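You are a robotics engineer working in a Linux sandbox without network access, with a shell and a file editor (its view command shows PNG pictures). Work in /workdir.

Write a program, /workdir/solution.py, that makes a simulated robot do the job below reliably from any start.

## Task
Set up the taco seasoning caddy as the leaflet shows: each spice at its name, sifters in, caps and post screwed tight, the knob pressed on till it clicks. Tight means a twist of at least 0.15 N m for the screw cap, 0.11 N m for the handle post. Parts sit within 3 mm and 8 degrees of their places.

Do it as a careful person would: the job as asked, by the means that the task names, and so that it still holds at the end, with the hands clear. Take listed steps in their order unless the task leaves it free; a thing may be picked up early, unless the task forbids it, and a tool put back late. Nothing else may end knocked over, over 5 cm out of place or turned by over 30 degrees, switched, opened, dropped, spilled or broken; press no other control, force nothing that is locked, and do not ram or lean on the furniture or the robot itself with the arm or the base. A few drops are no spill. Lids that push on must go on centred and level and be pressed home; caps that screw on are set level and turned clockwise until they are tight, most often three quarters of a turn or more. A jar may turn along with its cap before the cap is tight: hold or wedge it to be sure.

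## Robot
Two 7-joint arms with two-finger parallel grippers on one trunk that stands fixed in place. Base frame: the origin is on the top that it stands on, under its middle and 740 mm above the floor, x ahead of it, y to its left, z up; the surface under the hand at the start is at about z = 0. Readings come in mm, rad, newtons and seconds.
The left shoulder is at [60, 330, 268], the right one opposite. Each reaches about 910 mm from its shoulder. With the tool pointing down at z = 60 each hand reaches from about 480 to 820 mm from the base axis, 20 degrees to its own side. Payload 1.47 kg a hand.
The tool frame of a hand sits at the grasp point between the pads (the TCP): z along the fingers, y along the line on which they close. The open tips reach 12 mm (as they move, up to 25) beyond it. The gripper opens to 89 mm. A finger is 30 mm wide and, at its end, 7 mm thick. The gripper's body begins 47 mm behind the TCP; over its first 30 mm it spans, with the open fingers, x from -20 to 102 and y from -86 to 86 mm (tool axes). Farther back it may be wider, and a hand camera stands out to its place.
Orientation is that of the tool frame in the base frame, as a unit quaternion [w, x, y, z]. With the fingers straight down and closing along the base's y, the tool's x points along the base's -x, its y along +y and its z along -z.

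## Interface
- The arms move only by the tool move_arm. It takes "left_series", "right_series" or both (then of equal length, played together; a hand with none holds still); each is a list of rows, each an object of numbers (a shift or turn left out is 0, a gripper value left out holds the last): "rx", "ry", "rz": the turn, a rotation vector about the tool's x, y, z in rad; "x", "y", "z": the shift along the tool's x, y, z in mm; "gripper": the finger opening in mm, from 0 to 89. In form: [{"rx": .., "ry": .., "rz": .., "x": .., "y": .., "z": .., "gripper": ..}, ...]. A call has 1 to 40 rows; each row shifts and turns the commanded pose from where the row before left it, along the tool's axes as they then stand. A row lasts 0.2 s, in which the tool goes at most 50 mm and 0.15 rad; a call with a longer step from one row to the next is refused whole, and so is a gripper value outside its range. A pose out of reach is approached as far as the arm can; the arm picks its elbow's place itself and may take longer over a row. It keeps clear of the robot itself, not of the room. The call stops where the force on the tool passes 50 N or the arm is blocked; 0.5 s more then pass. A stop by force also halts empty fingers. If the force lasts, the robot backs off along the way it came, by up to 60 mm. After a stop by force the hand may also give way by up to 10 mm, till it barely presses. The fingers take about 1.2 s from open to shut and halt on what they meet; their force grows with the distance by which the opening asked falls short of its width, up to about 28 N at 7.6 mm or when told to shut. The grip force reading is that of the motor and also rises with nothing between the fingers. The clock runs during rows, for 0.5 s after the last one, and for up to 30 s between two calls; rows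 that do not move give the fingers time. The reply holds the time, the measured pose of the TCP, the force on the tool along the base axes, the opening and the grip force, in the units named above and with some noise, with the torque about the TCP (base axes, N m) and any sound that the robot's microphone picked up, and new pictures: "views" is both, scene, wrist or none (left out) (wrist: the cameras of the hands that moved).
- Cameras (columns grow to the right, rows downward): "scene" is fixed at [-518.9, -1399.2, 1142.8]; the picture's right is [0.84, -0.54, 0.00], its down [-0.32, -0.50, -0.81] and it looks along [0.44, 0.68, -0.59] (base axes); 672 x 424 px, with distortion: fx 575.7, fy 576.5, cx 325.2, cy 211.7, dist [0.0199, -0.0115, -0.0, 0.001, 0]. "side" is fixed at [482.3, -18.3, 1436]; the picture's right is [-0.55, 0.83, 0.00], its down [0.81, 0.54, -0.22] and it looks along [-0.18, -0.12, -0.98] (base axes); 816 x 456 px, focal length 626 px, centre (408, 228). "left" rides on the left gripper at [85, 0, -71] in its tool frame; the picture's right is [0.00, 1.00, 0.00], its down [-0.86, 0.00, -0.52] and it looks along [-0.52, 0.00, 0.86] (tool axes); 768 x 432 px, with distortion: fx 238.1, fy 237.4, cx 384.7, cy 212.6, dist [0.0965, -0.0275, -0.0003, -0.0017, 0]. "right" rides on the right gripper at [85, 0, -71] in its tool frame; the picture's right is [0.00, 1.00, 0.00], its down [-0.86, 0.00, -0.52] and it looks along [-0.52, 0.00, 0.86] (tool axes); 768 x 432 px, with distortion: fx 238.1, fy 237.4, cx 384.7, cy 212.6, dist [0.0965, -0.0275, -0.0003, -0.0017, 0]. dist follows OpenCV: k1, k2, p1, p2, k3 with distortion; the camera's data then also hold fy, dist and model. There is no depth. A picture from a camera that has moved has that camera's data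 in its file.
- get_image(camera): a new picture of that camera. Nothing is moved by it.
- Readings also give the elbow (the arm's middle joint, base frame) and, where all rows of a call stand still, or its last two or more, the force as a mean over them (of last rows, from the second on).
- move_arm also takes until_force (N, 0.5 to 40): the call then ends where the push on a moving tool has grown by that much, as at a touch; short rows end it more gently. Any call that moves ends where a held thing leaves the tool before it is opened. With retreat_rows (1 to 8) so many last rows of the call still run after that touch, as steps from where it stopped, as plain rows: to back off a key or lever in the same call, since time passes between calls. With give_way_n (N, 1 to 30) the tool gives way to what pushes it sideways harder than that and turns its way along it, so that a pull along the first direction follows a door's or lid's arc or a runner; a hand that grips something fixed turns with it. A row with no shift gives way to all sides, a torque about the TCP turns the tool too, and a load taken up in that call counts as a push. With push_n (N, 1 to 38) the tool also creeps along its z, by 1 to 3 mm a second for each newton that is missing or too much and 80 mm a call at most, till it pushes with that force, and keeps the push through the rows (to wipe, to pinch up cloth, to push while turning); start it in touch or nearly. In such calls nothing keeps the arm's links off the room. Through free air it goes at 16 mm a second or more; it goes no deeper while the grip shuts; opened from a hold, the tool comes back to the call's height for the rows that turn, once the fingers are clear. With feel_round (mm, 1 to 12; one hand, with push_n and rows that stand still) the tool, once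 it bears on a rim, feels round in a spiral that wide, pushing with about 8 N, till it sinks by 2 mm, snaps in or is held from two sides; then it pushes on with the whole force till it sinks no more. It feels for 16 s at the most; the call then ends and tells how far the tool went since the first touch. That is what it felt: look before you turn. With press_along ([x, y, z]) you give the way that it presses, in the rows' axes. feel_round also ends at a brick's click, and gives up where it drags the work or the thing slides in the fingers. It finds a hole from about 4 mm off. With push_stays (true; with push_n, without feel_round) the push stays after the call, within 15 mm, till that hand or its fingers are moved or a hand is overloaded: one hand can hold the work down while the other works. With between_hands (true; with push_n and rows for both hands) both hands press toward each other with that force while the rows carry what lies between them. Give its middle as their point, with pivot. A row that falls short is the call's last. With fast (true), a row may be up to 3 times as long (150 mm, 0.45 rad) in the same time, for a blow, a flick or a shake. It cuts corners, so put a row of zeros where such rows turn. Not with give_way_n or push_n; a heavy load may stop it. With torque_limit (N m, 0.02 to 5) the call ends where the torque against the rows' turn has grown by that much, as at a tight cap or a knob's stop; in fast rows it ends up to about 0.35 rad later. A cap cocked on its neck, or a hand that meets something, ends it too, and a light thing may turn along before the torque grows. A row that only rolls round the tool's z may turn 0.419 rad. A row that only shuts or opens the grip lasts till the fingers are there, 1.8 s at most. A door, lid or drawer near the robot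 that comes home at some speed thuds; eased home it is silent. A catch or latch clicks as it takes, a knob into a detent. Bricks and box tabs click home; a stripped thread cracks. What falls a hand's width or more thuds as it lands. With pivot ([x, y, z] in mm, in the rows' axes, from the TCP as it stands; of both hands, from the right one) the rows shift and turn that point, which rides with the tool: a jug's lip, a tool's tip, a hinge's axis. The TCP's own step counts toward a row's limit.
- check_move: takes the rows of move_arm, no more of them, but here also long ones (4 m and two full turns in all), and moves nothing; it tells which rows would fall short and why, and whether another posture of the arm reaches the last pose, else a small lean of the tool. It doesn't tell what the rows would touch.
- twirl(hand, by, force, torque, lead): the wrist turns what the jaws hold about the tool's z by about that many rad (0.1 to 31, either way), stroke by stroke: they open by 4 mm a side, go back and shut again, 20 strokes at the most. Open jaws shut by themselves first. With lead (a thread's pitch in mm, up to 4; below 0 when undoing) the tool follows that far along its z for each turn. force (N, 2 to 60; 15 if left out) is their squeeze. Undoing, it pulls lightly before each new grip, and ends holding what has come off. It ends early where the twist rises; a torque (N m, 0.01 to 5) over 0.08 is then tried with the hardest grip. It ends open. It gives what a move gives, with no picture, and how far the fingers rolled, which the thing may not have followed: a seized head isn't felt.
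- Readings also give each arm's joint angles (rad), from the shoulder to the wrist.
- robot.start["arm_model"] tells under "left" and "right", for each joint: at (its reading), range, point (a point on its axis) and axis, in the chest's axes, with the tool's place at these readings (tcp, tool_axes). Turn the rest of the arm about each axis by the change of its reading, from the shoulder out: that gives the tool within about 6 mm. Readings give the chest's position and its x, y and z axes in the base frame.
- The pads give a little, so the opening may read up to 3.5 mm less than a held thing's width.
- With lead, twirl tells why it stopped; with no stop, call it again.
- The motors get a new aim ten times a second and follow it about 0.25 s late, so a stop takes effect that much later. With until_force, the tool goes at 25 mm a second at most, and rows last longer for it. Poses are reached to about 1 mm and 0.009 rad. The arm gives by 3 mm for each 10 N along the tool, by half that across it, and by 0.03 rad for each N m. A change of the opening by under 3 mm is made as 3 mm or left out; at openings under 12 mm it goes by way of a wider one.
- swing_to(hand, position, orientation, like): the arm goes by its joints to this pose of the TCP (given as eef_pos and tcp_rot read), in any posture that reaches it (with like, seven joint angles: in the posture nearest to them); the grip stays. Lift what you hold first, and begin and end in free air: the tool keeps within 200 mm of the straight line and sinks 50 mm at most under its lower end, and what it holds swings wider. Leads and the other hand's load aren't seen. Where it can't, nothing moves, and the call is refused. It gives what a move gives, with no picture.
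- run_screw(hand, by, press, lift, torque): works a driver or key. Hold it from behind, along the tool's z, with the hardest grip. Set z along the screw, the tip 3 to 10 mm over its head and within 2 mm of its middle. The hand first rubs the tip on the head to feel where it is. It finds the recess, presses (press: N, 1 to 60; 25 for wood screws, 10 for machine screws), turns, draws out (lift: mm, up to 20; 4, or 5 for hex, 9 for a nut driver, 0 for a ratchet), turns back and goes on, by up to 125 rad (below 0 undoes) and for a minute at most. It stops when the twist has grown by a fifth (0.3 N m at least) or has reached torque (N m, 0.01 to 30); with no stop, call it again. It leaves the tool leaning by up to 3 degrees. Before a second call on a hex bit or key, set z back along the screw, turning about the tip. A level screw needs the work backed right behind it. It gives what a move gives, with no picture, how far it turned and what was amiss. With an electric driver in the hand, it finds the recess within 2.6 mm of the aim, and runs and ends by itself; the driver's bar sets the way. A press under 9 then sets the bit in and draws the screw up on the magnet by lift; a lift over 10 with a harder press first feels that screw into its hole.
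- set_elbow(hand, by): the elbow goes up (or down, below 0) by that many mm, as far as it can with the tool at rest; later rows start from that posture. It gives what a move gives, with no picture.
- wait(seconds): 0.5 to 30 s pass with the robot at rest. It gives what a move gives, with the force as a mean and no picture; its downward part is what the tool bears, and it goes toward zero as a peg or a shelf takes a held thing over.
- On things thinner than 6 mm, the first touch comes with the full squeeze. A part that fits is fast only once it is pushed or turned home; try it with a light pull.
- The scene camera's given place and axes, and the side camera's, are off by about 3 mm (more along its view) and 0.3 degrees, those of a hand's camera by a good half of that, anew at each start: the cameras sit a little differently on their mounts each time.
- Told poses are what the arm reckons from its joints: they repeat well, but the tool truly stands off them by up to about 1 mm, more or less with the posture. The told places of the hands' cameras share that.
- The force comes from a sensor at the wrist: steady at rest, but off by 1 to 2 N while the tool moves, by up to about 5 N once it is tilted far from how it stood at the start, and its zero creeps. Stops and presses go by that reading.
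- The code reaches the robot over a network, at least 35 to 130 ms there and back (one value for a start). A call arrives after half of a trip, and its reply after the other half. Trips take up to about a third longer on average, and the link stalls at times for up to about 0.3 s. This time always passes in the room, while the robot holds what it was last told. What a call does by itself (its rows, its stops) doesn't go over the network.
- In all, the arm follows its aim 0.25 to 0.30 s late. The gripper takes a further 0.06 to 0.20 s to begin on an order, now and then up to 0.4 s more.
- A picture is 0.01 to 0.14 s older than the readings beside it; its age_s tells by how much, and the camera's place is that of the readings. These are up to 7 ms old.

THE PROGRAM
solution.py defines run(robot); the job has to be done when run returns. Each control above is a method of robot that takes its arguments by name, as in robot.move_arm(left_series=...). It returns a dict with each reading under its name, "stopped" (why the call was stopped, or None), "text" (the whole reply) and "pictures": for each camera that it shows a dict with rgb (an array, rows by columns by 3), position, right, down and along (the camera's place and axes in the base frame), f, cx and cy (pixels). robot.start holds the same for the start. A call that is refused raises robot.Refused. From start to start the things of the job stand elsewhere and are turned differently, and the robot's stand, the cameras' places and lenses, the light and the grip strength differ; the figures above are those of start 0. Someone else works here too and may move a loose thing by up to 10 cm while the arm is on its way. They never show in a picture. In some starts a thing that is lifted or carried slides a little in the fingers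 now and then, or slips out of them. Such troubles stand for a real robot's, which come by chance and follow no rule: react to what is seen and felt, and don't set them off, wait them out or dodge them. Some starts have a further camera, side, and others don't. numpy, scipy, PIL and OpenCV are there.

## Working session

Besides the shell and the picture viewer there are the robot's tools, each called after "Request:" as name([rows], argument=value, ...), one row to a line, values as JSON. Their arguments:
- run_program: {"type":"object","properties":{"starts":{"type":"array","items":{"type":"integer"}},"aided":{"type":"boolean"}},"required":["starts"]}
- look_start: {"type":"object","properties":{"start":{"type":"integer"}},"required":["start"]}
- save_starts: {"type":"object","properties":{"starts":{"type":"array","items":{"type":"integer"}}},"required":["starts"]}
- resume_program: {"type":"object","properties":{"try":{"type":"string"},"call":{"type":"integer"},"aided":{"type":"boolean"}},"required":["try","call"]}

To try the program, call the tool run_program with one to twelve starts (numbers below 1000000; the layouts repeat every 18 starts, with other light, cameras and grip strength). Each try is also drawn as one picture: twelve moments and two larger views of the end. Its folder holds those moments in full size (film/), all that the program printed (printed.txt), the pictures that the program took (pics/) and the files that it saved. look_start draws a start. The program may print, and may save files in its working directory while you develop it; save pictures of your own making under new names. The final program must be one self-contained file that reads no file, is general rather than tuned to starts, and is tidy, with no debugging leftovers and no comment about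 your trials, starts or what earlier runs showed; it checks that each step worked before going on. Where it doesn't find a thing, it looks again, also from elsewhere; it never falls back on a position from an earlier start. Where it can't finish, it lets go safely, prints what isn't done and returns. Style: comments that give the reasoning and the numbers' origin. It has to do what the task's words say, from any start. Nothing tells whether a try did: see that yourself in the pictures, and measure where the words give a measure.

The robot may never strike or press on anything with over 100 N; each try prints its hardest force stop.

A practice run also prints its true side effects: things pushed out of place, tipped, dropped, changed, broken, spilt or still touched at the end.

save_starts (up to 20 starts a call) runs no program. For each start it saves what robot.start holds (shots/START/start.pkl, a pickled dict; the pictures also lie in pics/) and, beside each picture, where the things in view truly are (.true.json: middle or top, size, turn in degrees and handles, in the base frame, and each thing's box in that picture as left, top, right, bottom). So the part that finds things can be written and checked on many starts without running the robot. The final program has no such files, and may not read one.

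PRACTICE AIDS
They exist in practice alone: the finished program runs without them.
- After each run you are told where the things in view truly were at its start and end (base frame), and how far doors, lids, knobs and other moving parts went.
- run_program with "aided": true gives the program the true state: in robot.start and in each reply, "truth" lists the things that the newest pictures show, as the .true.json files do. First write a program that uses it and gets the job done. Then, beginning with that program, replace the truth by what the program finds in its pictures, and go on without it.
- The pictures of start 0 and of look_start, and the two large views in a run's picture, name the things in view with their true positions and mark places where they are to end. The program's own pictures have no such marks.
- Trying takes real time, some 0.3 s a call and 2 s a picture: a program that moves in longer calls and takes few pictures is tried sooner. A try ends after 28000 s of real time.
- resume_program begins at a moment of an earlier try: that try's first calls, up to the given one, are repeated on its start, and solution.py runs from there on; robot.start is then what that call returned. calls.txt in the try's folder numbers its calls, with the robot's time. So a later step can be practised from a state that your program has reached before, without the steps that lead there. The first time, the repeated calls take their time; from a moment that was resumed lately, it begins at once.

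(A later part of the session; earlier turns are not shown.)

```bash
cd /workdir && cat src/60_plan.py
```

```text
# ---------------------------------------------------------------- planning grasps and ways

def approach(kind):
    """The last stretch to a grasp runs straight along the fingers, from 25 mm or more clear of the part."""
    return max(55, kind.height - kind.pinch + kind.depth + 25)


def spins(kind):
    """The turns about its axis that leave a part the same; for round ones, enough to choose from."""
    return np.arange(0, 360, 90 if kind.square else 15) * DEG


def holds(kind):
    """All ways to hold a part, as (cost, lean against its axis, whether it will do for putting the
    part in, tool pose in the part's frame). The fingers always close across the axis, through a point
    at the kind's pinch height. That point may also lie near a corner of the pads, which lets a leaning
    hand pinch things close to the table. A long part that is hemmed in may be taken by another end."""
    spots = [(0, kind.pinch, kind.depth, 0), (1.5, kind.pinch, kind.depth / 2, 0)]
    spots += [(cost, kind.pinch, depth, way * shift) for way in (-1, 1) for cost, depth, shift in
              ((2, kind.depth, 8), (3, kind.depth / 2, 9), (5, 1.5, 12.5))]
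    spots += [(12, pinch, 6, 0) for pinch in {POST: (14, 60, 118), SHAKER: (18,)}.get(kind, ())]
    ways = []
    for spin, lean in grid(spins(kind), np.arange(-180, 180, 5) * DEG):
        R = pointing((0, 0, 0), spin, lean)[:3, :3]
        for cost, pinch, depth, shift in spots:
            ways.append((cost, lean, pinch == kind.pinch and abs(lean) < kind.lean + 0.01,
                         pose(pinch * UP - R @ (shift, 0, finger_reach(kind.width) - depth), R)))
    return [np.array(column) for column in zip(*ways)]


def held_balls(part, grasp):
    """The held part's rims and middle, in the tool frame; grasp is the part's pose in that frame."""
    kind = part.kind
    rings = np.vstack([at_height(kind.outline, z) for z in np.linspace(0, kind.height, 2 + int(kind.height / 35))])
    return np.c_[apply(grasp, rings), np.zeros(len(rings))]


def lean_of(grasp):
    """The tool's lean against the axis of the part that it holds."""
    return np.arctan2(grasp[0, 2], -grasp[2, 2])


def tips(kind):
    """The tilts at which a part may be set down. Flat ones settle by themselves from up to 55 degrees;
    on their edge they are best let go leaning towards their foot, or they may fall back on their head."""
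    return DEG * np.array((0, 20, 40, 85, 90, 180) if kind.flat else (0, 90))


def can_set(lean, extra=0.0):
    """Close to the table the hand can lean 45 degrees towards its camera and 60 away from it."""
    return (lean > -46 * DEG - extra) & (lean < 61 * DEG + extra)


def can_leave(arm, T, joints, kind):
    """Whether the arm, at T with these joints, can also draw back and go straight up."""
    return all(arm.solve(P, joints, 2.7) is not None for P in (backed(T, approach(kind)), shifted(T, 60 * UP)))


def roll_cost(joints):
    return 3 * max(0, abs(joints[6]) - 1.6) + 10 * max(0, abs(joints[6]) - 2.3)


def raise_clear(poses, first, last, balls, solids, margins):
    """Sets the heights of a way that runs from one height to another. Tells whether it clears the solids."""
    poses[:, 2, 3] = min(first, last)
    blocked = np.ones(len(poses), bool)
    while blocked.any() and poses[:, 2, 3].max() < 280:
        blocked[blocked] = clearance(balls, poses[blocked], solids) < margins[blocked]
        poses[blocked, 2, 3] += 8
    # One hump with gentle flanks, widened by a step because the arm cuts corners.
    z = np.r_[first, poses[:, 2, 3], last]
    z = np.maximum(np.maximum(z[:-2], z[2:]), z[1:-1])
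    z = (z - 30 * np.abs(np.subtract.outer(np.arange(len(z)), np.arange(len(z))))).max(1)
    poses[:, 2, 3] = np.minimum(np.maximum.accumulate(z), np.maximum.accumulate(z[::-1])[::-1])
    return not blocked.any()


class Planner:
    def __init__(self, room):
        self.room = room
        self.holds = {kind: holds(kind) for kind in KINDS}
        self.failed = []        # tool poses at which a grasp came to nothing

    def fits(self, part, T, play, beside=(), gap=0.8):
        """The room that the hand has for coming in to T round the part and shutting, or None.
        It may come close to the ground and to the parts beside; the rest counts as room."""
        width, room = part.kind.width, self.room
        way = [backed(T, d) for d in (0, 12, 30, approach(part.kind))] + [shifted(T, 25 * UP)]
        close = room.ground() + [s for other in beside for s in solids_of(other)]
        if clearance(hand_balls(width), T, close)[0] < gap:
            return None
        least = clearance(hand_balls(width + play), way, room.things([part, *beside])).min()
        if least < gap + 0.7 or clearance(hand_balls(width + play), way, close).min() < gap:
            return None
        return least

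    def settings(self, arm, part, grasp, seats, beside, gap=0.8):
        """The tool poses, best first, that put the held part into one of the seats."""
        rated = []
        for seat in seats:
            T = seat @ np.linalg.inv(grasp)
            least = self.fits(part, T, 8, beside, gap)
            joints = None if least is None else arm.solve(T)
            if joints is not None and can_leave(arm, T, joints, part.kind):
                cost = 0.5 * angle_between(T, arm.tool) + roll_cost(joints)
                if part.kind is POST and seat[2, 3] > FLOOR:
                    # It must be well into its thread before it is let go: leave the wrist room to turn.
                    cost = 3 * abs(joints[6] + 2.2 * arm.sense)
                rated.append((cost + max(0, 10 - least), T))
        return [T for _, T in sorted(rated, key=lambda r: r[0])]

    def grasp(self, arm, part, seats, beside, near=None):
        """The best grasp as (tool pose, play of the open fingers, whether it goes straight to a seat), or None.
        If none goes straight, the next best is the one that sets the part on the table most upright."""
        kind, T_part = part.kind, part.T
        if not kind.square:
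            # A round part has no front: take the one that makes its y level.
            T_part = T_part @ pose(R=about_z(bearing(T_part[2, :2]) if tilt(T_part) > 0.1 else -bearing(T_part[:, 0])))
        costs, leans, proper, local = self.holds[kind]
        tools = T_part @ local
        slant = np.arccos(np.clip(-tools[:, 2, 2], -1, 1))
        # Fingers that close level are the least likely to tip the part or to push it into the ground.
        costs = np.where(slant < 62 * DEG, costs + 2 * slant + 4 * np.abs(tools[:, 2, 1]), np.inf)
        if near is not None:
            costs += 3 * angle_between(tools, near)
        for T in self.failed:
            costs += 6 * (angle_between(tools, T) < 0.35) * (norm(tools[:, :3, 3] - T[:3, 3]) < 25)
        # The cheap test for the ground comes first, for all at once.
        left = np.flatnonzero(np.isfinite(costs))
        costs[left[clearance(hand_balls(kind.width), tools[left], self.room.ground()) < 0.8]] = np.inf
        under = [p for p in beside if norm(p.centre[:2] - part.centre[:2]) < 30]
        for tip in (None, *tips(kind)):
            ends = leans - np.sign(leans) * (tip or 0)
            usable = proper if tip is None else can_set(ends)

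            @functools.cache
            def leads_on(i):
                grasp = np.linalg.inv(local[i])
                if tip is None:
                    return bool(self.settings(arm, part, grasp, seats[::len(seats) // 4], beside))
                return next(self.put_downs(arm, part, grasp, [tip]), None) is not None

            # Where a hold leads does not depend on its spin round the part.
            per_spin = len(leans) // len(spins(kind))
            best = self.cheapest(arm, part, tools, np.where(usable, costs + 8 * np.abs(ends), np.inf), under,
                                 lambda i: leads_on(i % per_spin))
            if best:
                return *best, tip is None
        return None

    def cheapest(self, arm, part, tools, costs, under, will_do):
        """Of these tool poses, the cheapest that the hand can get to and lift from, and the fingers' play."""
        best, best_cost, reach, width = None, np.inf, {}, part.kind.width
        order = np.argsort(costs)[:np.isfinite(costs).sum()]
        for block in (order[i:i + 200] for i in range(0, len(order), 200)):
            # Testing many at once for plain collisions is far quicker than the full test of each.
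            block = block[costs[block] < best_cost]
            block = block[(clearance(hand_balls(width + 4), tools[block], self.room.things([part, *under])) > 1.5)
                          & (clearance(body_balls(width), tools[block], solids_of(part)) > -3)]
            for i in block:
                T, key = tools[i], tools[i, :3, :3].tobytes()
                if costs[i] >= best_cost:
                    return best
                if key not in reach:
                    reach[key] = arm.solve(T)
                if reach[key] is None:
                    continue
                rooms = [(self.fits(part, T, play, under), play) for play in (14, 8, 4)]
                rated = [(0.7 * max(0, 10 - least) + 0.5 * (14 - play), play) for least, play in rooms if least is not None]
                cost = costs[i] + min(rated)[0] + roll_cost(reach[key]) if rated else np.inf
                if cost < best_cost and can_leave(arm, T, reach[key], part.kind) and will_do(i):
                    best, best_cost = (T, min(rated)[1]), cost
        return best

    def free_spots(self, arm, part):
        """Level places with room all round, the best first. They are on the arm's mat or behind it,
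        and well in from its outer edge, since the table beyond may be in use or at an end."""
        mat = np.linalg.inv(self.room.mats[arm.side].inverse)[:2, 3]
        places = self.room.places(mat + (90, -30 * arm.side), 191, 101, 20)
        ring = circle(part.kind.radius + max(12, part.kind.height / 2))
        level = np.ptp(self.room.height(places[:, None, :2] + ring).reshape(len(places), -1), axis=1) == 0
        space = np.min([s.distance(places + 10 * UP) for s in self.room.things([part])], 0)
        # The hand can lean the most, both ways, at about 500 mm from the arm's foot.
        merit = np.minimum(space, 110) - 0.4 * np.abs(norm(places[:, :2] - arm.base) - 500)
        # What could not be righted where it lay may be elsewhere.
        merit -= 60 * (norm(places[:, :2] - part.centre[:2]) < 55)
        merit[~level | (space < norm(ring[0]) + 5)] = -np.inf
        spots = []
        while len(spots) < 6 and np.isfinite(merit).any():
            spots.append(places[merit.argmax()])
            merit[norm(places - spots[-1]) < 55] = -np.inf
        return spots

    def put_downs(self, arm, part, grasp, tilts):
        """Yields tool poses that set the part on the table, at each of these tilts in turn."""
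        kind, lean = part.kind, lean_of(grasp)
        for tip in tilts:
            slant = lean - np.sign(lean or 1) * tip
            R = pointing((0, 0, 0), 0, slant)[:3, :3] @ grasp[:3, :3]
            rest = pose(-R @ kind.middle * (1, 1, 0) - UP * (kind.hull @ R[2]).min(), R)
            # A flat part may be let go a few mm up, if the corners of the fingers reach the table first.
            short = 1 - clearance(hand_balls(kind.width), rest @ np.linalg.inv(grasp), self.room.ground()[:1])[0]
            if can_set(slant, 4 * DEG) and short < (10 if kind.flat else 2):
                for spot in self.free_spots(arm, part):
                    rests = [pose(spot + max(0, short) * UP, about_z(yaw * DEG)) @ rest for yaw in range(0, 360, 20)]
                    for T in self.settings(arm, part, grasp, rests, (), gap=0):
                        if tip == 0 or kind.flat or self.could_right(arm, part, T @ grasp):
                            yield T

    def could_right(self, arm, part, T):
        """Whether a part that lay at T could be taken with the hand leaning 35 degrees over its top."""
        kind = part.kind
        tool = backed(pointing(apply(T, kind.pinch * UP), bearing(T[:, 2]), -35 * DEG), finger_reach(kind.width) - kind.depth)
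        way = [tool, backed(tool, approach(kind))]
        return arm.solve(tool, roll=2) is not None and clearance(hand_balls(kind.width + 14), way, self.room.things([part])).min() > 15

    def shove(self, arm, part):
        """For a part that is too hemmed in to grasp: a pose of the shut fingers behind it and a stroke
        that pushes it some 55 mm into the open, or None."""
        room, hull, fingers = self.room, part.hull, hand_balls(0)
        things, ground, body = room.things([part]), room.ground(), held_balls(part, part.T)

        def ease(xy):
            """The hand is at its freest 450 mm from the arm's foot, and well ahead of the trunk."""
            out = norm(xy - arm.base)
            return -0.05 * abs(out - 450) - max(0, 260 - out, out - 680) - max(0, 200 - xy[0])

        rated = []
        for way in at_height(circle(1, 24), 0):
            slides = [pose(way * d + 3 * UP) for d in (0, 15, 30, 45, 60)]
            space = np.minimum(clearance(body, slides, things + ground[-1:]), 45)
            gain = space[-1] - space[0] + ease((part.centre + 60 * way)[:2]) - ease(part.centre[:2])
            if gain > 0 and space.min() > min(space[0], 2) - 2 and clearance(body, slides, ground).min() > -1:
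                rated.append((gain, way))
        # Low down, so as not to topple it; best with the fingers' edges first, which stand square.
        choices = grid(hull[:, 2].min() + np.array([4, 10, 18]), (0, 25, -25, 45, -45), (0, 180, 90, 270), (21, 36, 51))
        for _, way in sorted(rated, key=lambda r: -r[0]):
            for height, lean, yaw, gap in choices[choices[:, 0] < hull[:, 2].max() - 3]:
                behind = part.centre + way * (((hull - part.centre) @ way).min() - gap)
                T = backed(pointing((*behind[:2], height), bearing(way) + yaw * DEG, lean * DEG), finger_reach(0))
                coming = [backed(T, d) for d in (0, 15, 40, 80)]
                going = [shifted(T, way * d) for d in np.linspace(0, gap + 45, 4)]
                if clearance(fingers, coming, solids_of(part)).min() > 1 and clearance(fingers, coming + going, things + ground).min() > 1.5 \
                        and all(arm.solve(P) is not None for P in (T, coming[-1], going[-1])):
                    return T, (gap + 45) * way
        return None

    def route(self, arm, goal, balls, solids):
        """Waypoints from the arm's pose to the goal that keep 10 mm clear of everything, or None.
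        The way is as low as it can be, and goes round the caddy rather than over it, so that a part
        that slips does not fall far, nor in among the shakers."""
        start = arm.tool
        a, b = start[:2, 3], goal[:2, 3]
        first = arm.solve(start, arm.joints * (1, 1, 0, 1, 1, 1, 1), roll=3.0)
        last = arm.solve(goal, roll=3.0)
        if first is None or last is None:
            return None
        # Of the two ways to turn round, the one that the last joint's range allows.
        M = goal[:3, :3] @ start[:3, :3].T
        short = np.arctan2(M[1, 0] - M[0, 1], M[0, 0] + M[1, 1])
        needed = arm.sense * (last[0] - first[0] - last[6] + first[6])
        yaw = short + 2 * np.pi * round((needed - short) / (2 * np.pi))
        rest = turn_vector(start[:3, :3].T @ about_z(-yaw) @ goal[:3, :3])
        # Beside the robot's trunk no height gives 10 mm; there the way must only gain room as it goes.
        room_now = clearance(balls, start, self.room.fixed)[0] - 1
        vias = [(a + b) / 2]
        if norm(b - a) > 120:
            vias += [v for v in np.vstack([circle(165, 10, self.room.caddy[:2, 3]), circle(90, 6, vias[0])])
                     if norm(v - a) + norm(v - b) < 1.6 * norm(b - a)]
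        # The hand changes its lean evenly on the way, or else, where the arm cannot follow that, late or early.
        for begin, end in ((0, 1), (0.5, 1), (0, 0.5)):
            ways = []
            for via in vias:
                legs = np.cumsum([0, norm(via - a) + 1e-3, norm(b - via) + 1e-3])
                t = np.linspace(0, 1, int(max(legs[2] / 20, (abs(yaw) + norm(rest) / (end - begin)) / 0.13)) + 2)
                poses = np.tile(np.eye(4), (len(t), 1, 1))
                poses[:, :3, :3] = about_z(t * yaw) @ start[:3, :3] @ turn(np.outer(np.interp(t, (begin, end), (0, 1)), rest))
                for k in (0, 1):
                    poses[:, k, 3] = np.interp(t * legs[2], legs, (a[k], via[k], b[k]))
                if raise_clear(poses, start[2, 3], goal[2, 3], balls, solids, np.minimum(10, room_now + 0.1 * t * legs[2])):
                    over = norm(poses[:, :2, 3] - self.room.caddy[:2, 3]) < 60
                    ways.append((legs[2] * np.mean(30 + poses[:, 2, 3] - poses[:, 2, 3].min() + 200 * over), poses))
            for _, poses in sorted(ways, key=lambda w: w[0]):
                joints = first
                for T in poses[1::2]:
                    joints = None if joints is None else arm.solve(T, joints, roll=max(2.7, abs(first[6]) + 0.1))
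                if joints is not None:
                    return [*poses, goal]
        return None
```

```bash
cd /workdir && cat src/70_look.py src/90_job.py
```

```text
# ---------------------------------------------------------------- getting about and looking

SAFE = 195              # with the TCP this high, the empty hand passes over the post on its peg
CAMERA = (85, 0, -71)   # in the tool frame; it looks 31 degrees off the fingers


class Scout:
    """Moves the empty hands about, and keeps the room up to date from what they see."""

    def __init__(self, room):
        self.room = room
        self.doubts = []        # finds at which a pick came to nothing
        self.hemmed = []        # parts that, seen from close by, had no room for a grasp

    def is_free(self, poses, margin):
        return clearance(hand_balls(70), poses, self.room.things()).min() > margin

    def lifted(self, arm, T, joints=None):
        """T at a height to travel at, with a free straight way between the two. If it has to be, the hand is
        also drawn back along its fingers or to the middle of the arm's reach, and set upright."""
        middle = arm.base + 380 * unit(T[:2, 3] - arm.base) if T[0, 3] > 200 else (340, T[1, 3])
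        lean = turn_vector((np.linalg.inv(T) @ pointing(T[:3, 3], yaw_of(T)))[:3, :3])
        things, balls, rated = self.room.things(), hand_balls(50), []
        # A hand that stands in among loose things may have to brush them, but never the robot or the furniture.
        least = min(0, clearance(balls, T, self.room.fixed)[0] - 1)
        for righted, share, back, height in grid((0, 0.5, 1), np.linspace(0, 1, 9), (0, 1), (SAFE, SAFE + 35)):
            rise = max(0, height - T[2, 3])
            shift = np.r_[share * (middle - T[:2, 3]) - back * rise * T[:2, 2], rise]
            way = [shifted(T, t * shift) @ pose(R=turn(t * righted * lean)) for t in np.linspace(0.2, 1, 9)]
            if self.is_free(way[-1:], 14) and arm.solve(way[-1], joints, np.pi) is not None \
                    and clearance(balls, way, self.room.fixed).min() > least:
                rated.append((clearance(balls, way, things).min(), way[-1]))
                if rated[-1][0] > 2:
                    break
        if not rated:
            raise NoWay(f'the {arm.name} hand cannot get above {T[:2, 3].round()}')
        return max(rated, key=lambda r: r[0])[1]

    def legs(self, arm, start, end, splits=3):
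        """Joint angles to swing through, or None. A swing that would bulge into something is cut in two."""
        path = np.array([arm.forward(joints)[0] for joints in np.linspace(start, end, 25)])
        if path[:, 2, 3].min() > SAFE - 25 and self.is_free(path[1:-1], 10):
            return [end]
        half_way = (path[0, :3, 3] + path[-1, :3, 3]) / 2
        for shift in ((0, 0, 0), (0, 0, 40), (*80 * unit(arm.base - half_way[:2]), 40)) if splits else ():
            middle = pose(half_way + shift, path[12, :3, :3])
            joints = arm.solve(middle, (start + end) / 2, np.pi)
            if joints is not None and self.is_free([middle], 14):
                halves = [self.legs(arm, a, b, splits - 1) for a, b in ((start, joints), (joints, end))]
                if all(halves):
                    return halves[0] + halves[1]
        return None

    def travel(self, arm, goal):
        """Goes by the joints, which also brings the elbow back to the top; up and over if need be."""
        over, end = goal, arm.solve(goal, roll=np.pi)
        legs = end is not None and self.legs(arm, arm.joints, end, 0)
        if not legs:
            up, over = self.lifted(arm, arm.aim, arm.joints), self.lifted(arm, goal)
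            if not np.allclose(up, arm.aim):
                arm.move(up)
            legs = self.legs(arm, arm.joints, arm.solve(over, roll=np.pi))
        if not legs:
            raise NoWay(f'there is no free way for the {arm.name} hand')
        for joints in legs:
            arm.swing(over if joints is legs[-1] else arm.forward(joints)[0], joints)
        if not np.allclose(over, goal):
            arm.move(goal)

    def park(self, arm):
        self.travel(arm, pointing((300, arm.side * 580, 240), arm.side * 30 * DEG))

    def visit(self, arm, poses, most=9):
        """A picture from each of the poses that can be got to."""
        shots = []
        for T in poses:
            if len(shots) < most and arm.solve(T, roll=2.7) is not None and self.is_free([T], 12):
                try:
                    self.travel(arm, T)
                except NoWay:
                    continue
                shots.append(arm.look())
        return shots

    def scan(self, arm, x=340):
        """Straight down from 310 mm, where a picture takes in 1000 by 550 mm, along the arm's side."""
        T = pointing((0, 0, 0), -arm.side * 90 * DEG, 31 * DEG)
        return self.visit(arm, [shifted(T, (x, arm.side * y, 310) - apply(T, CAMERA)) for y in (590, 440, 290, 140, -10)])

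    def views(self, arm, point, angles=(-55, 55, -110, 110, 0), most=2):
        """Close pictures of a point from several sides; the angles count from the side away from the arm."""
        # Near the trunk or its own foot, and at the end of its reach, the hand has to stand off and look across.
        away = np.array([max(point[0], 200), point[1]]) - arm.base
        over = np.r_[arm.base + np.clip(norm(away), 260, 640) * unit(away), max(175, point[2] + 85)]
        yaws = bearing(away) + DEG * np.array(angles)
        return self.visit(arm, [pointing(over + about_z(yaw)[:, 0] * 25, yaw) for yaw in yaws], most)

    def calibrate(self, arm, angles):
        """Seen from four sides, the caddy must stay in one place: that shows how the camera really sits."""
        shots = self.views(arm, self.room.caddy[:3, 3], angles, 4)
        T, change = fit(CADDY, self.room.caddy, shots, (3, 3, 0, 0, 0, 0.03, 1.7, 1.7, 3, 0.004, 0.004, 0.004),
                        (5, 4, 3, 2, 1.5, 1, 1, 1))
        arm.camera.mount = change @ arm.camera.mount
        self.room.move_caddy(T)
        return shots

    def find_furniture(self, shots):
        """The caddy, the leaflet behind it, and a mat on each side. Tells whether all four were found:
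        each has a support of 0.4 or more, and a chance line-up of other edges about 0.2."""
        room = self.room
        caddy, quality = find_standing(CADDY, grid(np.arange(180, 560, 9), np.arange(-400, 400, 9), np.arange(0, 72, 9) * DEG), shots)

        def near_caddy(model, x, y):
            around = grid(np.arange(-80, 81, 8) + x, np.arange(-96, 97, 8) + y, np.arange(-20, 21, 4) * DEG)
            return find_standing(model, around + (*caddy[:2, 3], 0), shots)

        leaflet = near_caddy(LEAFLET, 200, 0)
        mats = [near_caddy(marking(oblong(*halves, 12, 2), MAT, 0, spacing=15), 0, side * 280) for side, halves in MATS.items()]
        if min(quality, *(q for _, q in (leaflet, *mats))) < 0.27:
            return False
        room.move_caddy(caddy)
        room.add_leaflet(leaflet[0])
        room.mats = {side: Solid(T, *MATS[side], -50, MAT, 12) for side, (T, _) in zip(MATS, mats)}
        return True

    def follow_caddy(self, shots):
        """The caddy stands loose and creeps under the work. Tells whether it is still about there."""
        for shot in shots:
            shot.hide(self.room.blinds())
        T = fit(CADDY, self.room.caddy, shots, (2, 2, 0, 0, 0, 0.025))[0]
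        seen = support(CADDY, T[None], shots)[0][0] > 0.25
        if seen:
            self.room.move_caddy(T)
        return seen

    def refind_caddy(self, shots):
        """Searches 130 mm and 36 degrees round its last pose; a turn of 72 would confuse the pockets."""
        if not self.follow_caddy(shots):
            T = self.room.caddy
            for shot in shots:
                shot.hide([])
            T, quality = find_standing(CADDY, grid(*[np.arange(-130, 131, 6)] * 2, np.arange(-33, 34, 6) * DEG)
                                       + (*T[:2, 3], bearing(T[:, 0])), shots)
            if quality > 0.15:
                self.room.move_caddy(T)
                self.follow_caddy(shots)

    def take_stock(self, shots, kinds, sides):
        """Finds the loose parts of these kinds afresh, on the left (1) or right (-1) of the table or both."""
        room = self.room

        def within(points):
            return np.any([side * (points[..., 1] - room.caddy[1, 3]) > -150 for side in sides], 0)

        room.parts = [p for p in room.parts if p.kind not in kinds or p in room.mounted or p.kept or not within(p.centre)]
        for shot in shots:
            shot.hide(room.blinds())
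        places = room.places(np.array([340, 0]), 360, 760)
        places = np.vstack([places[within(places)], room.perches()])
        for kind in kinds:
            known = [*room.mounted, *room.loose(kind)]
            taken = [p.name for p in known if p.kind is kind]
            found = find(kind, places, shots, known) if len(taken) < kind.count else []
            for part in found:
                part.T = next((p.T for p in self.hemmed if p.kind is kind and lie_alike(p, part)), part.T)
                part.rating /= 1 + sum(overlap(part, d) for d in self.doubts if d.kind is kind)
            found = [part for part in found if part.rating > 4]
            for part in found:
                # A fallen part is the rarer thing, and so is more often a label or a shadow that looks like one.
                part.rating /= 1 + 0.4 * (tilt(part.T) > 0.8)
            found.sort(key=lambda p: -p.rating)
            room.parts += name_shakers(found, shots, taken) if kind is SHAKER else found[:kind.count - len(taken)]

    def refit(self, part, model, shots):
        """Corrects a part's pose from close pictures; the last of them must still show it there."""
        kind, room = part.kind, self.room
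        for shot in shots:
            shot.hide(room.blinds([part]))
        # Glass shows edges within edges, so a shaker's fit may stick: it is begun from several places.
        offsets = np.vstack([np.zeros(2), circle(3, 6 if kind is SHAKER else 3)])
        found = best_fit(kind, model, [shifted(part.T, (x, y, 0)) for x, y in offsets], shots, (6, 4, 3, 2, 1.5, 1, 1))
        # From so near, a part has a support of 0.3 to 0.7, and its empty place less than 0.2.
        if min(found.quality, support(model, found.T[None], shots[-1:])[0][0]) < 0.22:
            raise Trouble(f'the {part.name} is not where it was seen')
        part.T, part.quality = self.settled(kind, found.T), found.quality

    def settled(self, kind, T):
        """Takes the small errors of tilt and height out of the pose of a part that rests on level ground."""
        up, k = T[2, :3], np.abs(T[2, :3]).argmax()
        face = np.eye(3)[k] * np.sign(up[k]) if kind.square or k == 2 else unit(up * (1, 1, 0))
        # One end may be up on a mat; a tilt of less than half that is an error of the fit.
        if norm(np.cross(face, up)) * (kind.width if k == 2 else max(kind.width, kind.height)) > MAT / 2:
            return T
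        R = T[:3, :3] @ turn(np.cross(face, up))
        T = pose(apply(T, kind.middle) - R @ kind.middle, R)
        hull = apply(T, kind.hull)
        gaps = self.room.height(hull[:, :2]) - hull[:, 2].min()
        gap = gaps[np.abs(gaps).argmin()]
        return shifted(T, gap * UP) if abs(gap) < MAT / 2 else T

# ---------------------------------------------------------------- the job

class Job:
    def __init__(self, robot):
        readings = dict(robot.start)
        self.left, self.right = self.arms = [Arm(robot, name, readings) for name in ('left', 'right')]
        self.room = Room(self.arms)
        self.scout, self.planner = Scout(self.room), Planner(self.room)
        self.workers = {arm: Worker(arm, self.room, self.scout, self.planner) for arm in self.arms}
        self.kinds = {self.left: (SHAKER, POST), self.right: (SIFTER, CAP, KNOB)}   # what lies on each side
        self.slots = []
        self.arm, self.slot = self.left, None       # the ones at work

    def use(self, arm):
        """Only one arm is over the table at a time."""
        if arm is not self.arm:
            self.scout.park(self.arm)
            self.arm = arm
        return self.workers[arm]

    def survey(self):
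        scout, room, scans = self.scout, self.room, {arm: [] for arm in self.arms}
        for arm in sorted(self.arms, key=lambda a: a.side * a.aim[1, 3]):
            arm.move(pointing((340, arm.side * 450, 280), bearing(arm.aim[:, 0])))
        for x in (340, 280, 400):
            for arm in self.arms:
                self.use(arm)
                scans[arm] += scout.scan(arm, x)
                learn_wood(arm.camera, scans[arm])
            if scout.find_furniture(scans[self.left] + scans[self.right]):
                break
        else:
            raise Trouble('the caddy, the leaflet or a mat is not to be seen')
        close = []
        for angles in ((-135, -45, 45, 135), (-90, 0, 90, 180)):
            for arm in sorted(self.arms, key=lambda a: a is not self.arm):
                self.use(arm)
                close += scout.calibrate(arm, angles)
            pockets, margin = read_pockets(room.caddy, close)
            if margin > 0.3:        # five labels clearly seen win by about 0.7
                break
        else:
            raise Trouble('the names on the caddy cannot be read')
        for spice, k in pockets.items():
            shaker = Slot(room, SHAKER, spice, POCKETS[k])
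            sifter = Slot(room, SIFTER, 'sifter of ' + spice, POCKETS[k], shaker)
            self.slots += [shaker, sifter, Slot(room, CAP, 'cap of ' + spice, POCKETS[k], sifter)]
        post = Slot(room, POST, 'post', np.eye(4))
        self.slots += [post, Slot(room, KNOB, 'knob', np.eye(4), post)]
        for arm in self.arms:
            scout.take_stock(scans[arm], self.kinds[arm], [arm.side])
        room.pegs = [cylinder(part.T, 3, 0, 10) for part in room.parts if part.kind is POST and tilt(part.T) < 0.1]

    def todo(self, kind):
        return sorted((s for s in self.slots if s.kind is kind and not s.done), key=lambda s: s.tries)

    def options(self, kind):
        """Yields open slots, each with a part and an arm for it. What has fallen onto the caddy has to
        go first; what gave trouble, tilts or lies comes last."""
        slots, loose = self.todo(kind), self.room.strays(kind) or self.room.loose(kind)
        pairs = [(s, p) for s in slots for p in loose if p.name == s.name] if kind is SHAKER else [(slots[0], p) for p in loose]
        pairs.sort(key=lambda sp: (sp[0].tries, tilt(sp[1].T) > 0.1, tilt(sp[1].T) > 0.8))
        for arm in sorted(self.arms, key=lambda a: kind not in self.kinds[a]):
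            for slot, part in pairs:
                # An arm works on its own side and on the caddy, never under the other arm.
                if arm.side * (part.centre[1] - self.room.caddy[1, 3]) > -150:
                    yield slot, part, arm

    def choose(self, kind):
        """The first of the options that has a grasp, with that grasp."""
        for slot, part, arm in self.options(kind):
            plan = self.workers[arm].plan(part, slot)
            if plan:
                return slot, part, arm, plan
        return None

    def make_room(self, kind):
        """Nothing can be grasped: pushes a part into the open, or takes away a shaker that hems it in."""
        for self.slot, part, arm in self.options(kind):
            if self.planner.shove(arm, part):
                self.use(arm).shove(part)
                raise Trouble(f'the {part.name} was pushed into the open')
        for _, part, arm in self.options(kind) if self.room.strays(kind) else ():
            shakers = [s for s in self.slots if s.kind is SHAKER and s.part]
            for slot in sorted(shakers, key=lambda s: norm((s.part.centre - part.centre)[:2])):
                if self.take_out(slot, arm):
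                    raise Trouble(f'the {slot.name} was taken out to get at the {part.name}')
        raise Lost(f'no {kind.name} is to be found or grasped')

    def take_out(self, slot, arm):
        """Sets a shaker on the table with whatever is on it, if it can be grasped."""
        shaker, worker = slot.part, self.workers[arm]
        slot.empty()
        plan = worker.plan(shaker, slot)
        if plan is None:
            slot.finish(shaker)
            return False
        self.slot = slot
        self.use(arm).pick(shaker, slot, plan)
        worker.lay_down()
        shaker.kept = True
        return True

    def advance(self, kind):
        """Gets one more part of this kind into its slot and fastens it."""
        # Shakers that were taken out go back as soon as the part that was among them is on the table.
        dug_out = kind is not SHAKER and self.todo(SHAKER)
        if dug_out and not self.room.strays(kind):
            return self.advance(SHAKER)
        slot = next((s for s in self.todo(kind) if s.part), None)
        if slot is None:
            choice = self.choose(kind)
            if choice is None and not dug_out:
                self.search_all(kind)
                choice = self.choose(kind)
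            if choice is None:
                return self.make_room(kind)
            slot, part, arm, plan = choice
        self.slot = slot
        slot.tries += 1
        if slot.part is None:
            worker = self.use(arm)
            if not worker.pick(part, slot, plan) or dug_out:
                worker.lay_down()
                raise Trouble(f'the {part.name} was set down for a better grasp')
            worker.insert(slot)
            if kind is POST:
                worker.start_thread(kind.torque)
            worker.let_go()
            slot.fill(part, worker.inspect(slot))
        self.workers[self.arm].fasten(slot)

    def look_again(self, kind):
        """After any trouble: empties the hand, sees what the slot holds, and where all loose parts are."""
        arm, scout, slot = self.arm, self.scout, self.slot
        worker = self.workers[arm]
        worker.free_hand()
        shots = [arm.look()] + scout.views(arm, arm.tool[:3, 3] * (1, 1, 0)) + scout.scan(arm)
        scout.refind_caddy(shots)
        if slot and not slot.done:
            close = scout.views(arm, apply(slot.seats(slot.kind.rest)[0], slot.kind.middle)) or [arm.look()]
            height = worker.sitting(slot, close)
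            slot.empty()
            if height is not None:
                slot.fill(Part(slot.kind, np.eye(4)), height)
            shots += close
        scout.take_stock(shots, [k for k in KINDS if k is kind or k in self.kinds[arm] or self.todo(k) and k is SHAKER], [arm.side])

    def search_all(self, kind):
        """Looks over the whole table with both hands, from other places than before."""
        shots = []
        for arm in sorted(self.arms, key=lambda a: a is not self.arm):
            self.use(arm)
            shots += self.scout.scan(arm, 230) + self.scout.scan(arm, 450)
            shots += self.scout.views(arm, self.room.caddy[:3, 3] + 100 * UP, (-100, 0, 100), 3)
        self.scout.take_stock(shots, [kind], [1, -1])

    def run(self):
        """The leaflet's order: shakers, sifters, caps, post, knob."""
        self.survey()
        for kind in KINDS:
            upset, patience = False, 28
            while self.todo(kind):
                try:
                    if upset:
                        self.look_again(kind)
                    upset = False
                    self.advance(kind)
                except Trouble as trouble:
                    # Righting one fallen part may take four rounds; a fruitless search is hardly worth more than three.
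                    upset, patience = True, patience - (8 if isinstance(trouble, Lost) else 1)
                    if patience < 0:
                        raise
                    print(f'{trouble}; looking again')

    def leave(self):
        self.workers[self.arm].free_hand()
        self.scout.park(self.arm)


def run(robot):
    job = Job(robot)
    for step in (job.run, job.leave):
        try:
            step()
        except Exception as trouble:        # whatever it was, the hand is still to be emptied and drawn clear
            print(f'Stopped: {trouble}')
    missing = [slot.name for slot in job.slots if not slot.done] if job.slots else ['everything']
    print('Not done: ' + ', '.join(missing) if missing else 'The caddy is set up.')
```

```bash
cd /workdir && cat src/80_work.py
```

```text
# ---------------------------------------------------------------- handling the parts

class Slot:
    """A place on the caddy that takes one part."""

    def __init__(self, room, kind, name, place, below=None):
        self.room, self.kind, self.name, self.place, self.below = room, kind, name, place, below
        self.part, self.above, self.done, self.tries = None, None, False, 0
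        if below:
            below.above = self

    def seats(self, height):
        """The poses of a part in this slot with its foot at that height, one for each spin."""
        T = self.room.caddy @ self.place
        return [pose((*T[:2, 3], height), T[:3, :3] @ about_z(spin)) for spin in spins(self.kind)]

    @property
    def beside(self):
        """The parts that this one goes onto."""
        return [self.below.part] + self.below.beside if self.below and self.below.part else []

    @property
    def riders(self):
        """The finished slots on top of this one, from the lowest up."""
        return [self.above] + self.above.riders if self.above and self.above.done else []

    @property
    def model(self):
        """How this slot's part looks; a sifter or cap that is on a shaker hides its mouth and its spice."""
        model = self.kind.model
        if not self.riders:
            return model
        top = self.riders[-1].kind
        return np.vstack([model[model[:, 2] < 57], placed(top.model, pose((top.home - self.kind.home) * UP))])

    def fill(self, part, height):
        room = self.room
        self.part, part.name, part.T = part, self.name, self.seats(height)[0]
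        room.mounted[part] = np.linalg.inv(room.caddy) @ part.T
        room.parts += [s.part for s in (self, *self.riders) if s.part not in room.parts]

    def finish(self, part):
        self.fill(part, self.kind.home)
        self.done = True

    def empty(self):
        room = self.room
        room.mounted.pop(self.part, None)
        room.parts = [p for p in room.parts if all(p is not s.part for s in self.riders)]
        self.part, self.done = None, False


def squared(kind, grasp):
    """Shutting the fingers centres a part between the pads and turns it square to them."""
    axis, across = unit(grasp[:3, 2] * (1, 0, 1)), np.array([0, 1, 0])
    height = ((finger_reach(kind.width) - kind.depth) * UP - grasp[:3, 3]) @ grasp[:3, 2]
    pinch = apply(grasp, height * UP) * (1, 0, 1)
    return pose(pinch - height * axis, np.c_[np.cross(across, axis), across, axis])


class Worker:
    """The steps that touch a part. Each raises Trouble if it did not work."""

    def __init__(self, arm, room, scout, planner):
        self.arm, self.room, self.scout, self.planner = arm, room, scout, planner

    def plan(self, part, slot, near=None):
        return self.planner.grasp(self.arm, part, slot.seats(part.kind.rest), slot.beside, near)

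    def pick(self, part, slot, plan):
        """Grasps and lifts the part. Tells whether it can go straight in."""
        part.kept, seen = False, Part(part.kind, part.T)
        try:
            straight = self.close_in(part, slot, plan)
        except Trouble as trouble:
            # Next time another grasp is to be tried, and if the arm was not at fault, another find.
            self.planner.failed.append(plan[0])
            if not isinstance(trouble, (NoWay, FellShort)):
                self.scout.doubts.append(seen)
            raise
        # The post is carried so high that it cannot come down on the table while it is still between the pads.
        self.arm.rise(45 if part.kind is POST else 25)
        if straight:
            self.check_hold(self.arm.look())
        return straight

    def close_in(self, part, slot, plan):
        """Looks at the part from ever closer, corrects the grasp each time, and shuts the fingers."""
        arm, scout, kind = self.arm, self.scout, part.kind
        for _ in range(3):
            T, play, straight = plan
            hover = backed(T, approach(kind))
            high = scout.lifted(arm, hover)
            # The first picture is taken from 80 mm aside: two lines of sight fix the height.
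            aside = [shifted(high, about_z(bearing(T[:, 0]))[:, :2] @ (-50, way * 60)) for way in (-1, 1)]
            aside.sort(key=lambda A: abs(norm(A[:2, 3] - arm.base) - 380))
            shots = scout.visit(arm, aside + [high], 1)
            if not shots:
                raise NoWay(f'the hand cannot get over the {part.name}')
            arm.move(high, hover, opening=kind.width + play)
            shots.append(arm.look())
            scout.refit(part, slot.model, shots)
            plan = self.plan(part, slot, T)
            if plan is None:
                scout.hemmed.append(Part(kind, part.T))
                raise NoWay(f'there is no way to grasp the {part.name}')
            if angle_between(plan[0], T) < 0.4:
                break
        else:
            raise Trouble(f'the pose of the {part.name} is unclear')
        T, play, straight = plan
        arm.move(backed(T, approach(kind) - 10), opening=kind.width + play)
        self.reach_in(T, part)
        scout.refit(part, slot.model, shots + [arm.look()])
        self.take_hold(part)
        return straight

    def reach_in(self, T, part):
        if self.arm.feel((T - self.arm.aim)[:3, 3], 5):
            raise Trouble(f'the fingers met something on their way to the {part.name}')

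    def take_hold(self, part):
        arm = self.arm
        arm.grip(0)
        if abs(arm.opening - part.kind.width) > 3.5:
            raise Trouble(f'the fingers shut to {arm.opening:.0f} mm, which is not the width of the {part.name}')
        arm.hold(part, squared(part.kind, np.linalg.inv(arm.tool) @ part.T))

    def shove(self, part):
        """Pushes a part that cannot be grasped away from what hems it in."""
        arm, scout = self.arm, self.scout
        scout.doubts.append(Part(part.kind, part.T))
        scout.refit(part, part.kind.model, scout.views(arm, part.centre) or [arm.look()])
        scout.doubts.pop()
        plan = self.planner.shove(arm, part)
        if plan is None:
            raise Trouble(f'there is no way to push the {part.name} free')
        T, stroke = plan
        scout.travel(arm, scout.lifted(arm, backed(T, 80)))
        arm.move(backed(T, 80), opening=0)
        self.reach_in(T, part)
        arm.feel(stroke, 6)
        arm.move(shifted(arm.aim, -0.1 * stroke))

    def foot(self):
        return (self.arm.tool @ self.arm.held[1])[:3, 3]

    def bring(self, goal):
        """Takes the held part to this tool pose. Tells whether there was a free way."""
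        arm = self.arm
        part, grasp = arm.held
        balls = np.vstack([hand_balls(part.kind.width), held_balls(part, grasp)])
        for _ in range(3):
            way = self.planner.route(arm, goal, balls, self.room.things([part]) + self.room.ground())
            if way is None:
                break
            try:
                arm.move(*way)
                return True
            except FellShort:
                # The arm is folded too tightly this near its foot; higher up it has more room.
                arm.rise(25)
        return False

    def carry(self, goals):
        """Takes the held part to the first of these tool poses that can be reached."""
        aim = self.arm.aim
        if aim[0, 3] < 150:     # beside the trunk there is no room to turn the hand
            self.bring(pose((240, aim[1, 3], SAFE), aim[:3, :3]))
        if not any(self.bring(goal) for goal in itertools.islice(goals, 12)):
            raise NoWay(f'there is no free way for the {self.arm.held[0].name}')

    def check_hold(self, shot):
        """A part may slide down between the pads, or drop onto the table and be caught again further up.
        A short slide is allowed for. After a long one the part may hang askew, and has to be taken anew."""
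        arm = self.arm
        part, grasp = arm.held
        kind, T = part.kind, arm.tool @ grasp
        model = POST_TOP if kind is POST else kind.model
        slides = np.arange(0, kind.height - kind.pinch + kind.depth - 6, 3)
        fits = np.array([fit(model, shifted(T, -d * UP), [shot], (kind is POST, kind is POST, 3))[0] for d in slides])
        *means, unmoved = support(model, np.array([*fits, T]), [shot])[0]
        seen = max(means) > 0.22
        slide = (T - fits[np.argmax(means)])[2, 3] if seen and max(means) > 1.6 * unmoved else 0
        part.T = shifted(T, -slide * UP)
        arm.held = part, np.linalg.inv(arm.tool) @ part.T
        if slide > 10 or (kind is POST and not seen):
            raise Trouble(f'the {part.name} has slid in the fingers')

    def let_go(self):
        arm = self.arm
        part, grasp = arm.held
        part.T, arm.held = arm.tool @ grasp, None
        arm.grip(part.kind.width + 9)
        arm.move(backed(arm.aim, approach(part.kind)), step=15)

    def lay_down(self):
        """Sets the held part on a free place of the table; if there is no way to one, right where it is."""
        arm = self.arm
        part, grasp = arm.held
        with contextlib.suppress(NoWay):
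            self.carry(shifted(T, 20 * UP) for T in self.planner.put_downs(arm, part, grasp, tips(part.kind)))
        arm.feel(-(apply(arm.aim @ grasp, part.kind.hull)[:, 2].min() + 30) * UP, 3)
        self.let_go()

    def free_hand(self):
        """Puts down what the hand holds, if anything, and lifts it clear."""
        arm = self.arm
        if arm.slipped:
            (part, grasp), arm.slipped = arm.slipped, None
            arm.grip(0)
            # It may still hang in the fingers, askew or by its neck, and up to 25 mm lower than before.
            if arm.opening > 6:
                arm.hold(part, shifted(grasp, 25 * UP))
        if arm.held:
            arm.rise(20)
            return self.lay_down()
        arm.grip(min(89, arm.opening + 12))
        if arm.aim[2, 3] < SAFE - 5:
            arm.rise(60)

    def insert(self, slot):
        """Brings the held part over its slot and feels it in."""
        arm, kind = self.arm, slot.kind
        goals = self.planner.settings(arm, *arm.held, slot.seats(kind.rest), slot.beside, gap=-2)
        self.carry([shifted(T, (kind.rim + 14 - kind.rest) * UP) for T in goals])
        shot = arm.look()
        self.check_hold(shot)
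        if not self.scout.follow_caddy([shot]):
            raise Trouble('the caddy is not where it was')
        part, grasp = arm.held
        seat = max(slot.seats(kind.rim + 8), key=lambda T: T[:3, 0] @ part.T[:3, 0])
        arm.heard = ''
        # Feeling round finds a hole from 3 mm off; the ring of further tries widens that to 6.
        for offset in np.vstack([np.zeros(2), circle(3.5, 5)]):
            arm.move(shifted(seat @ np.linalg.inv(grasp), (*offset, 0)), step=5)
            if not arm.feel((kind.rest - kind.rim - 16) * UP, 6 if kind is SHAKER else 4):
                raise Trouble(f'the {part.name} meets nothing where its seat should be')
            # A cap passes the sifter first and the neck next, and may catch on each.
            last = np.inf
            while kind.rest + kind.slack < self.foot()[2] < last - 1.5:
                last = self.foot()[2]
                arm.push([{}] * 3, 8, feel_round=3)
                arm.ease(8)
            if self.foot()[2] <= kind.rest + kind.slack:
                return
            arm.move(shifted(arm.aim, (kind.rim + 5 - self.foot()[2]) * UP), step=5)
        raise Trouble(f'the {part.name} does not go in')

    def start_thread(self, torque):
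        """Turns the held part clockwise about its own axis as far as the wrist goes, pressing lightly."""
        arm = self.arm
        axis = pose(self.foot())
        angles = np.arange(0.14, 2.2 - arm.sense * arm.joints[6], 0.14)
        turned = [axis @ pose(R=about_z(-a)) @ np.linalg.inv(axis) @ arm.aim for a in angles]
        arm.push(arm.rows(turned, 30)[:40], 6, torque_limit=torque)
        arm.aim = arm.tool

    def tool_over(self, slot, height, opening, roll):
        """A pose straight above the slot, with the last joint as near to that angle as the room allows."""
        rated = []
        for seat in slot.seats(height):
            T = pointing(seat[:3, 3], bearing(seat[:, 0]))
            joints = self.arm.solve(T)
            if joints is not None:
                least = clearance(hand_balls(opening), T, self.room.things([slot.part, *slot.beside]))[0]
                rated.append((abs(joints[6] - roll) + max(0, 6 - least), T))
        if not rated:
            raise Trouble(f'the {slot.name} is out of reach')
        return min(rated, key=lambda r: r[0])[1]

    def press(self, slot):
        """Presses a sifter or the knob home with the fingertips, 14 mm apart."""
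        arm, kind = self.arm, slot.kind
        T = self.tool_over(slot, kind.home + kind.height + finger_reach(14), 14, arm.joints[6])

        def is_home():
            return 'snap' in arm.heard if kind is KNOB else arm.tool[2, 3] < T[2, 3] + 1.2

        self.scout.travel(arm, shifted(T, 45 * UP))
        arm.move(shifted(T, 15 * UP), step=6, opening=14)
        if not arm.feel(-20 * UP, 4):
            raise Trouble(f'the {slot.name} is not to be felt')
        # The arm bends outwards under the load; giving way sideways keeps that from tipping the work.
        arm.play([{}] * 12, push_n=38, give_way_n=2)
        if not is_home():
            arm.play([{'z': 1}] * 4 + [{}] * 3)     # 7 N more, still under the robot's stop at 50
        home = is_home()
        arm.ease(38)
        arm.move(shifted(arm.aim, 45 * UP), step=8, opening=50)
        if not home:
            raise Trouble(f'the {slot.name} has not gone home')

    def screw(self, slot):
        """Grasps a cap or the post straight from above and turns it till it is tight."""
        arm, kind, part = self.arm, slot.kind, slot.part
        T = self.tool_over(slot, part.T[2, 3] + kind.pinch + finger_reach(kind.width) - kind.depth, kind.width + 12,
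                           -2 * arm.sense)
        self.scout.travel(arm, backed(T, approach(kind)))
        arm.grip(kind.width + 12)
        self.reach_in(T, part)
        self.take_hold(part)
        if kind is CAP:
            self.start_thread(kind.torque)
        arm.held = None
        reply = arm.call('twirl', hand=arm.name, by=25, force=20, torque=kind.torque, lead=kind.lead)
        arm.aim = arm.tool
        arm.move(backed(arm.aim, approach(kind)), step=15)
        if 'rose to the torque' not in reply['text']:
            raise Trouble(f'the {slot.name} did not come tight')

    def sitting(self, slot, shots):
        """The height at which the pictures show a part sitting straight in the slot, or None.
        A shaker that comes back with its sifter or cap on is judged by that, since it hides the spice."""
        top = [slot, *slot.riders][-1]
        kind, there = top.kind, top.seats(top.kind.rest)[0]
        self.scout.follow_caddy(shots)
        for shot in shots:
            shot.hide(self.room.blinds([p for p in self.room.parts if p.kind is kind and norm((p.T - there)[:3, 3]) < 20]))
        found = best_fit(kind, kind.model, [there, top.seats(kind.home)[0]], shots, lean=0.05)
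        off = (found.T - there)[:3, 3]
        seen = found.quality > 0.8 * kind.clear and found.rating > 4.5
        if seen and norm(off[:2]) < 3 and off[2] < kind.slack + 1 and tilt(found.T) < 6 * DEG:
            return found.T[2, 3] - kind.home + slot.kind.home
        return None

    def inspect(self, slot):
        """Looks at the slot from where the hand is, and once more from another side."""
        arm, point = self.arm, apply(slot.seats(slot.kind.rest)[0], slot.kind.middle)
        turned = wrap(bearing(arm.aim[:, 0]) - bearing(point[:2] - arm.base)) / DEG
        angles = sorted((-100, -50, 0, 50, 100), key=lambda a: abs(abs(a - turned) - 90))
        height = self.sitting(slot, [arm.look()] + self.scout.views(arm, point, angles, 1))
        if height is None:
            raise Trouble(f'the {slot.name} does not sit right')
        return height

    def fasten(self, slot):
        kind = slot.kind
        if kind in (SIFTER, KNOB):
            self.press(slot)
        elif kind in (CAP, POST):
            self.screw(slot)
            if self.inspect(slot) > kind.home + 2.5:
                raise Trouble(f'the {slot.name} binds before it is down')
        slot.finish(slot.part)
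```

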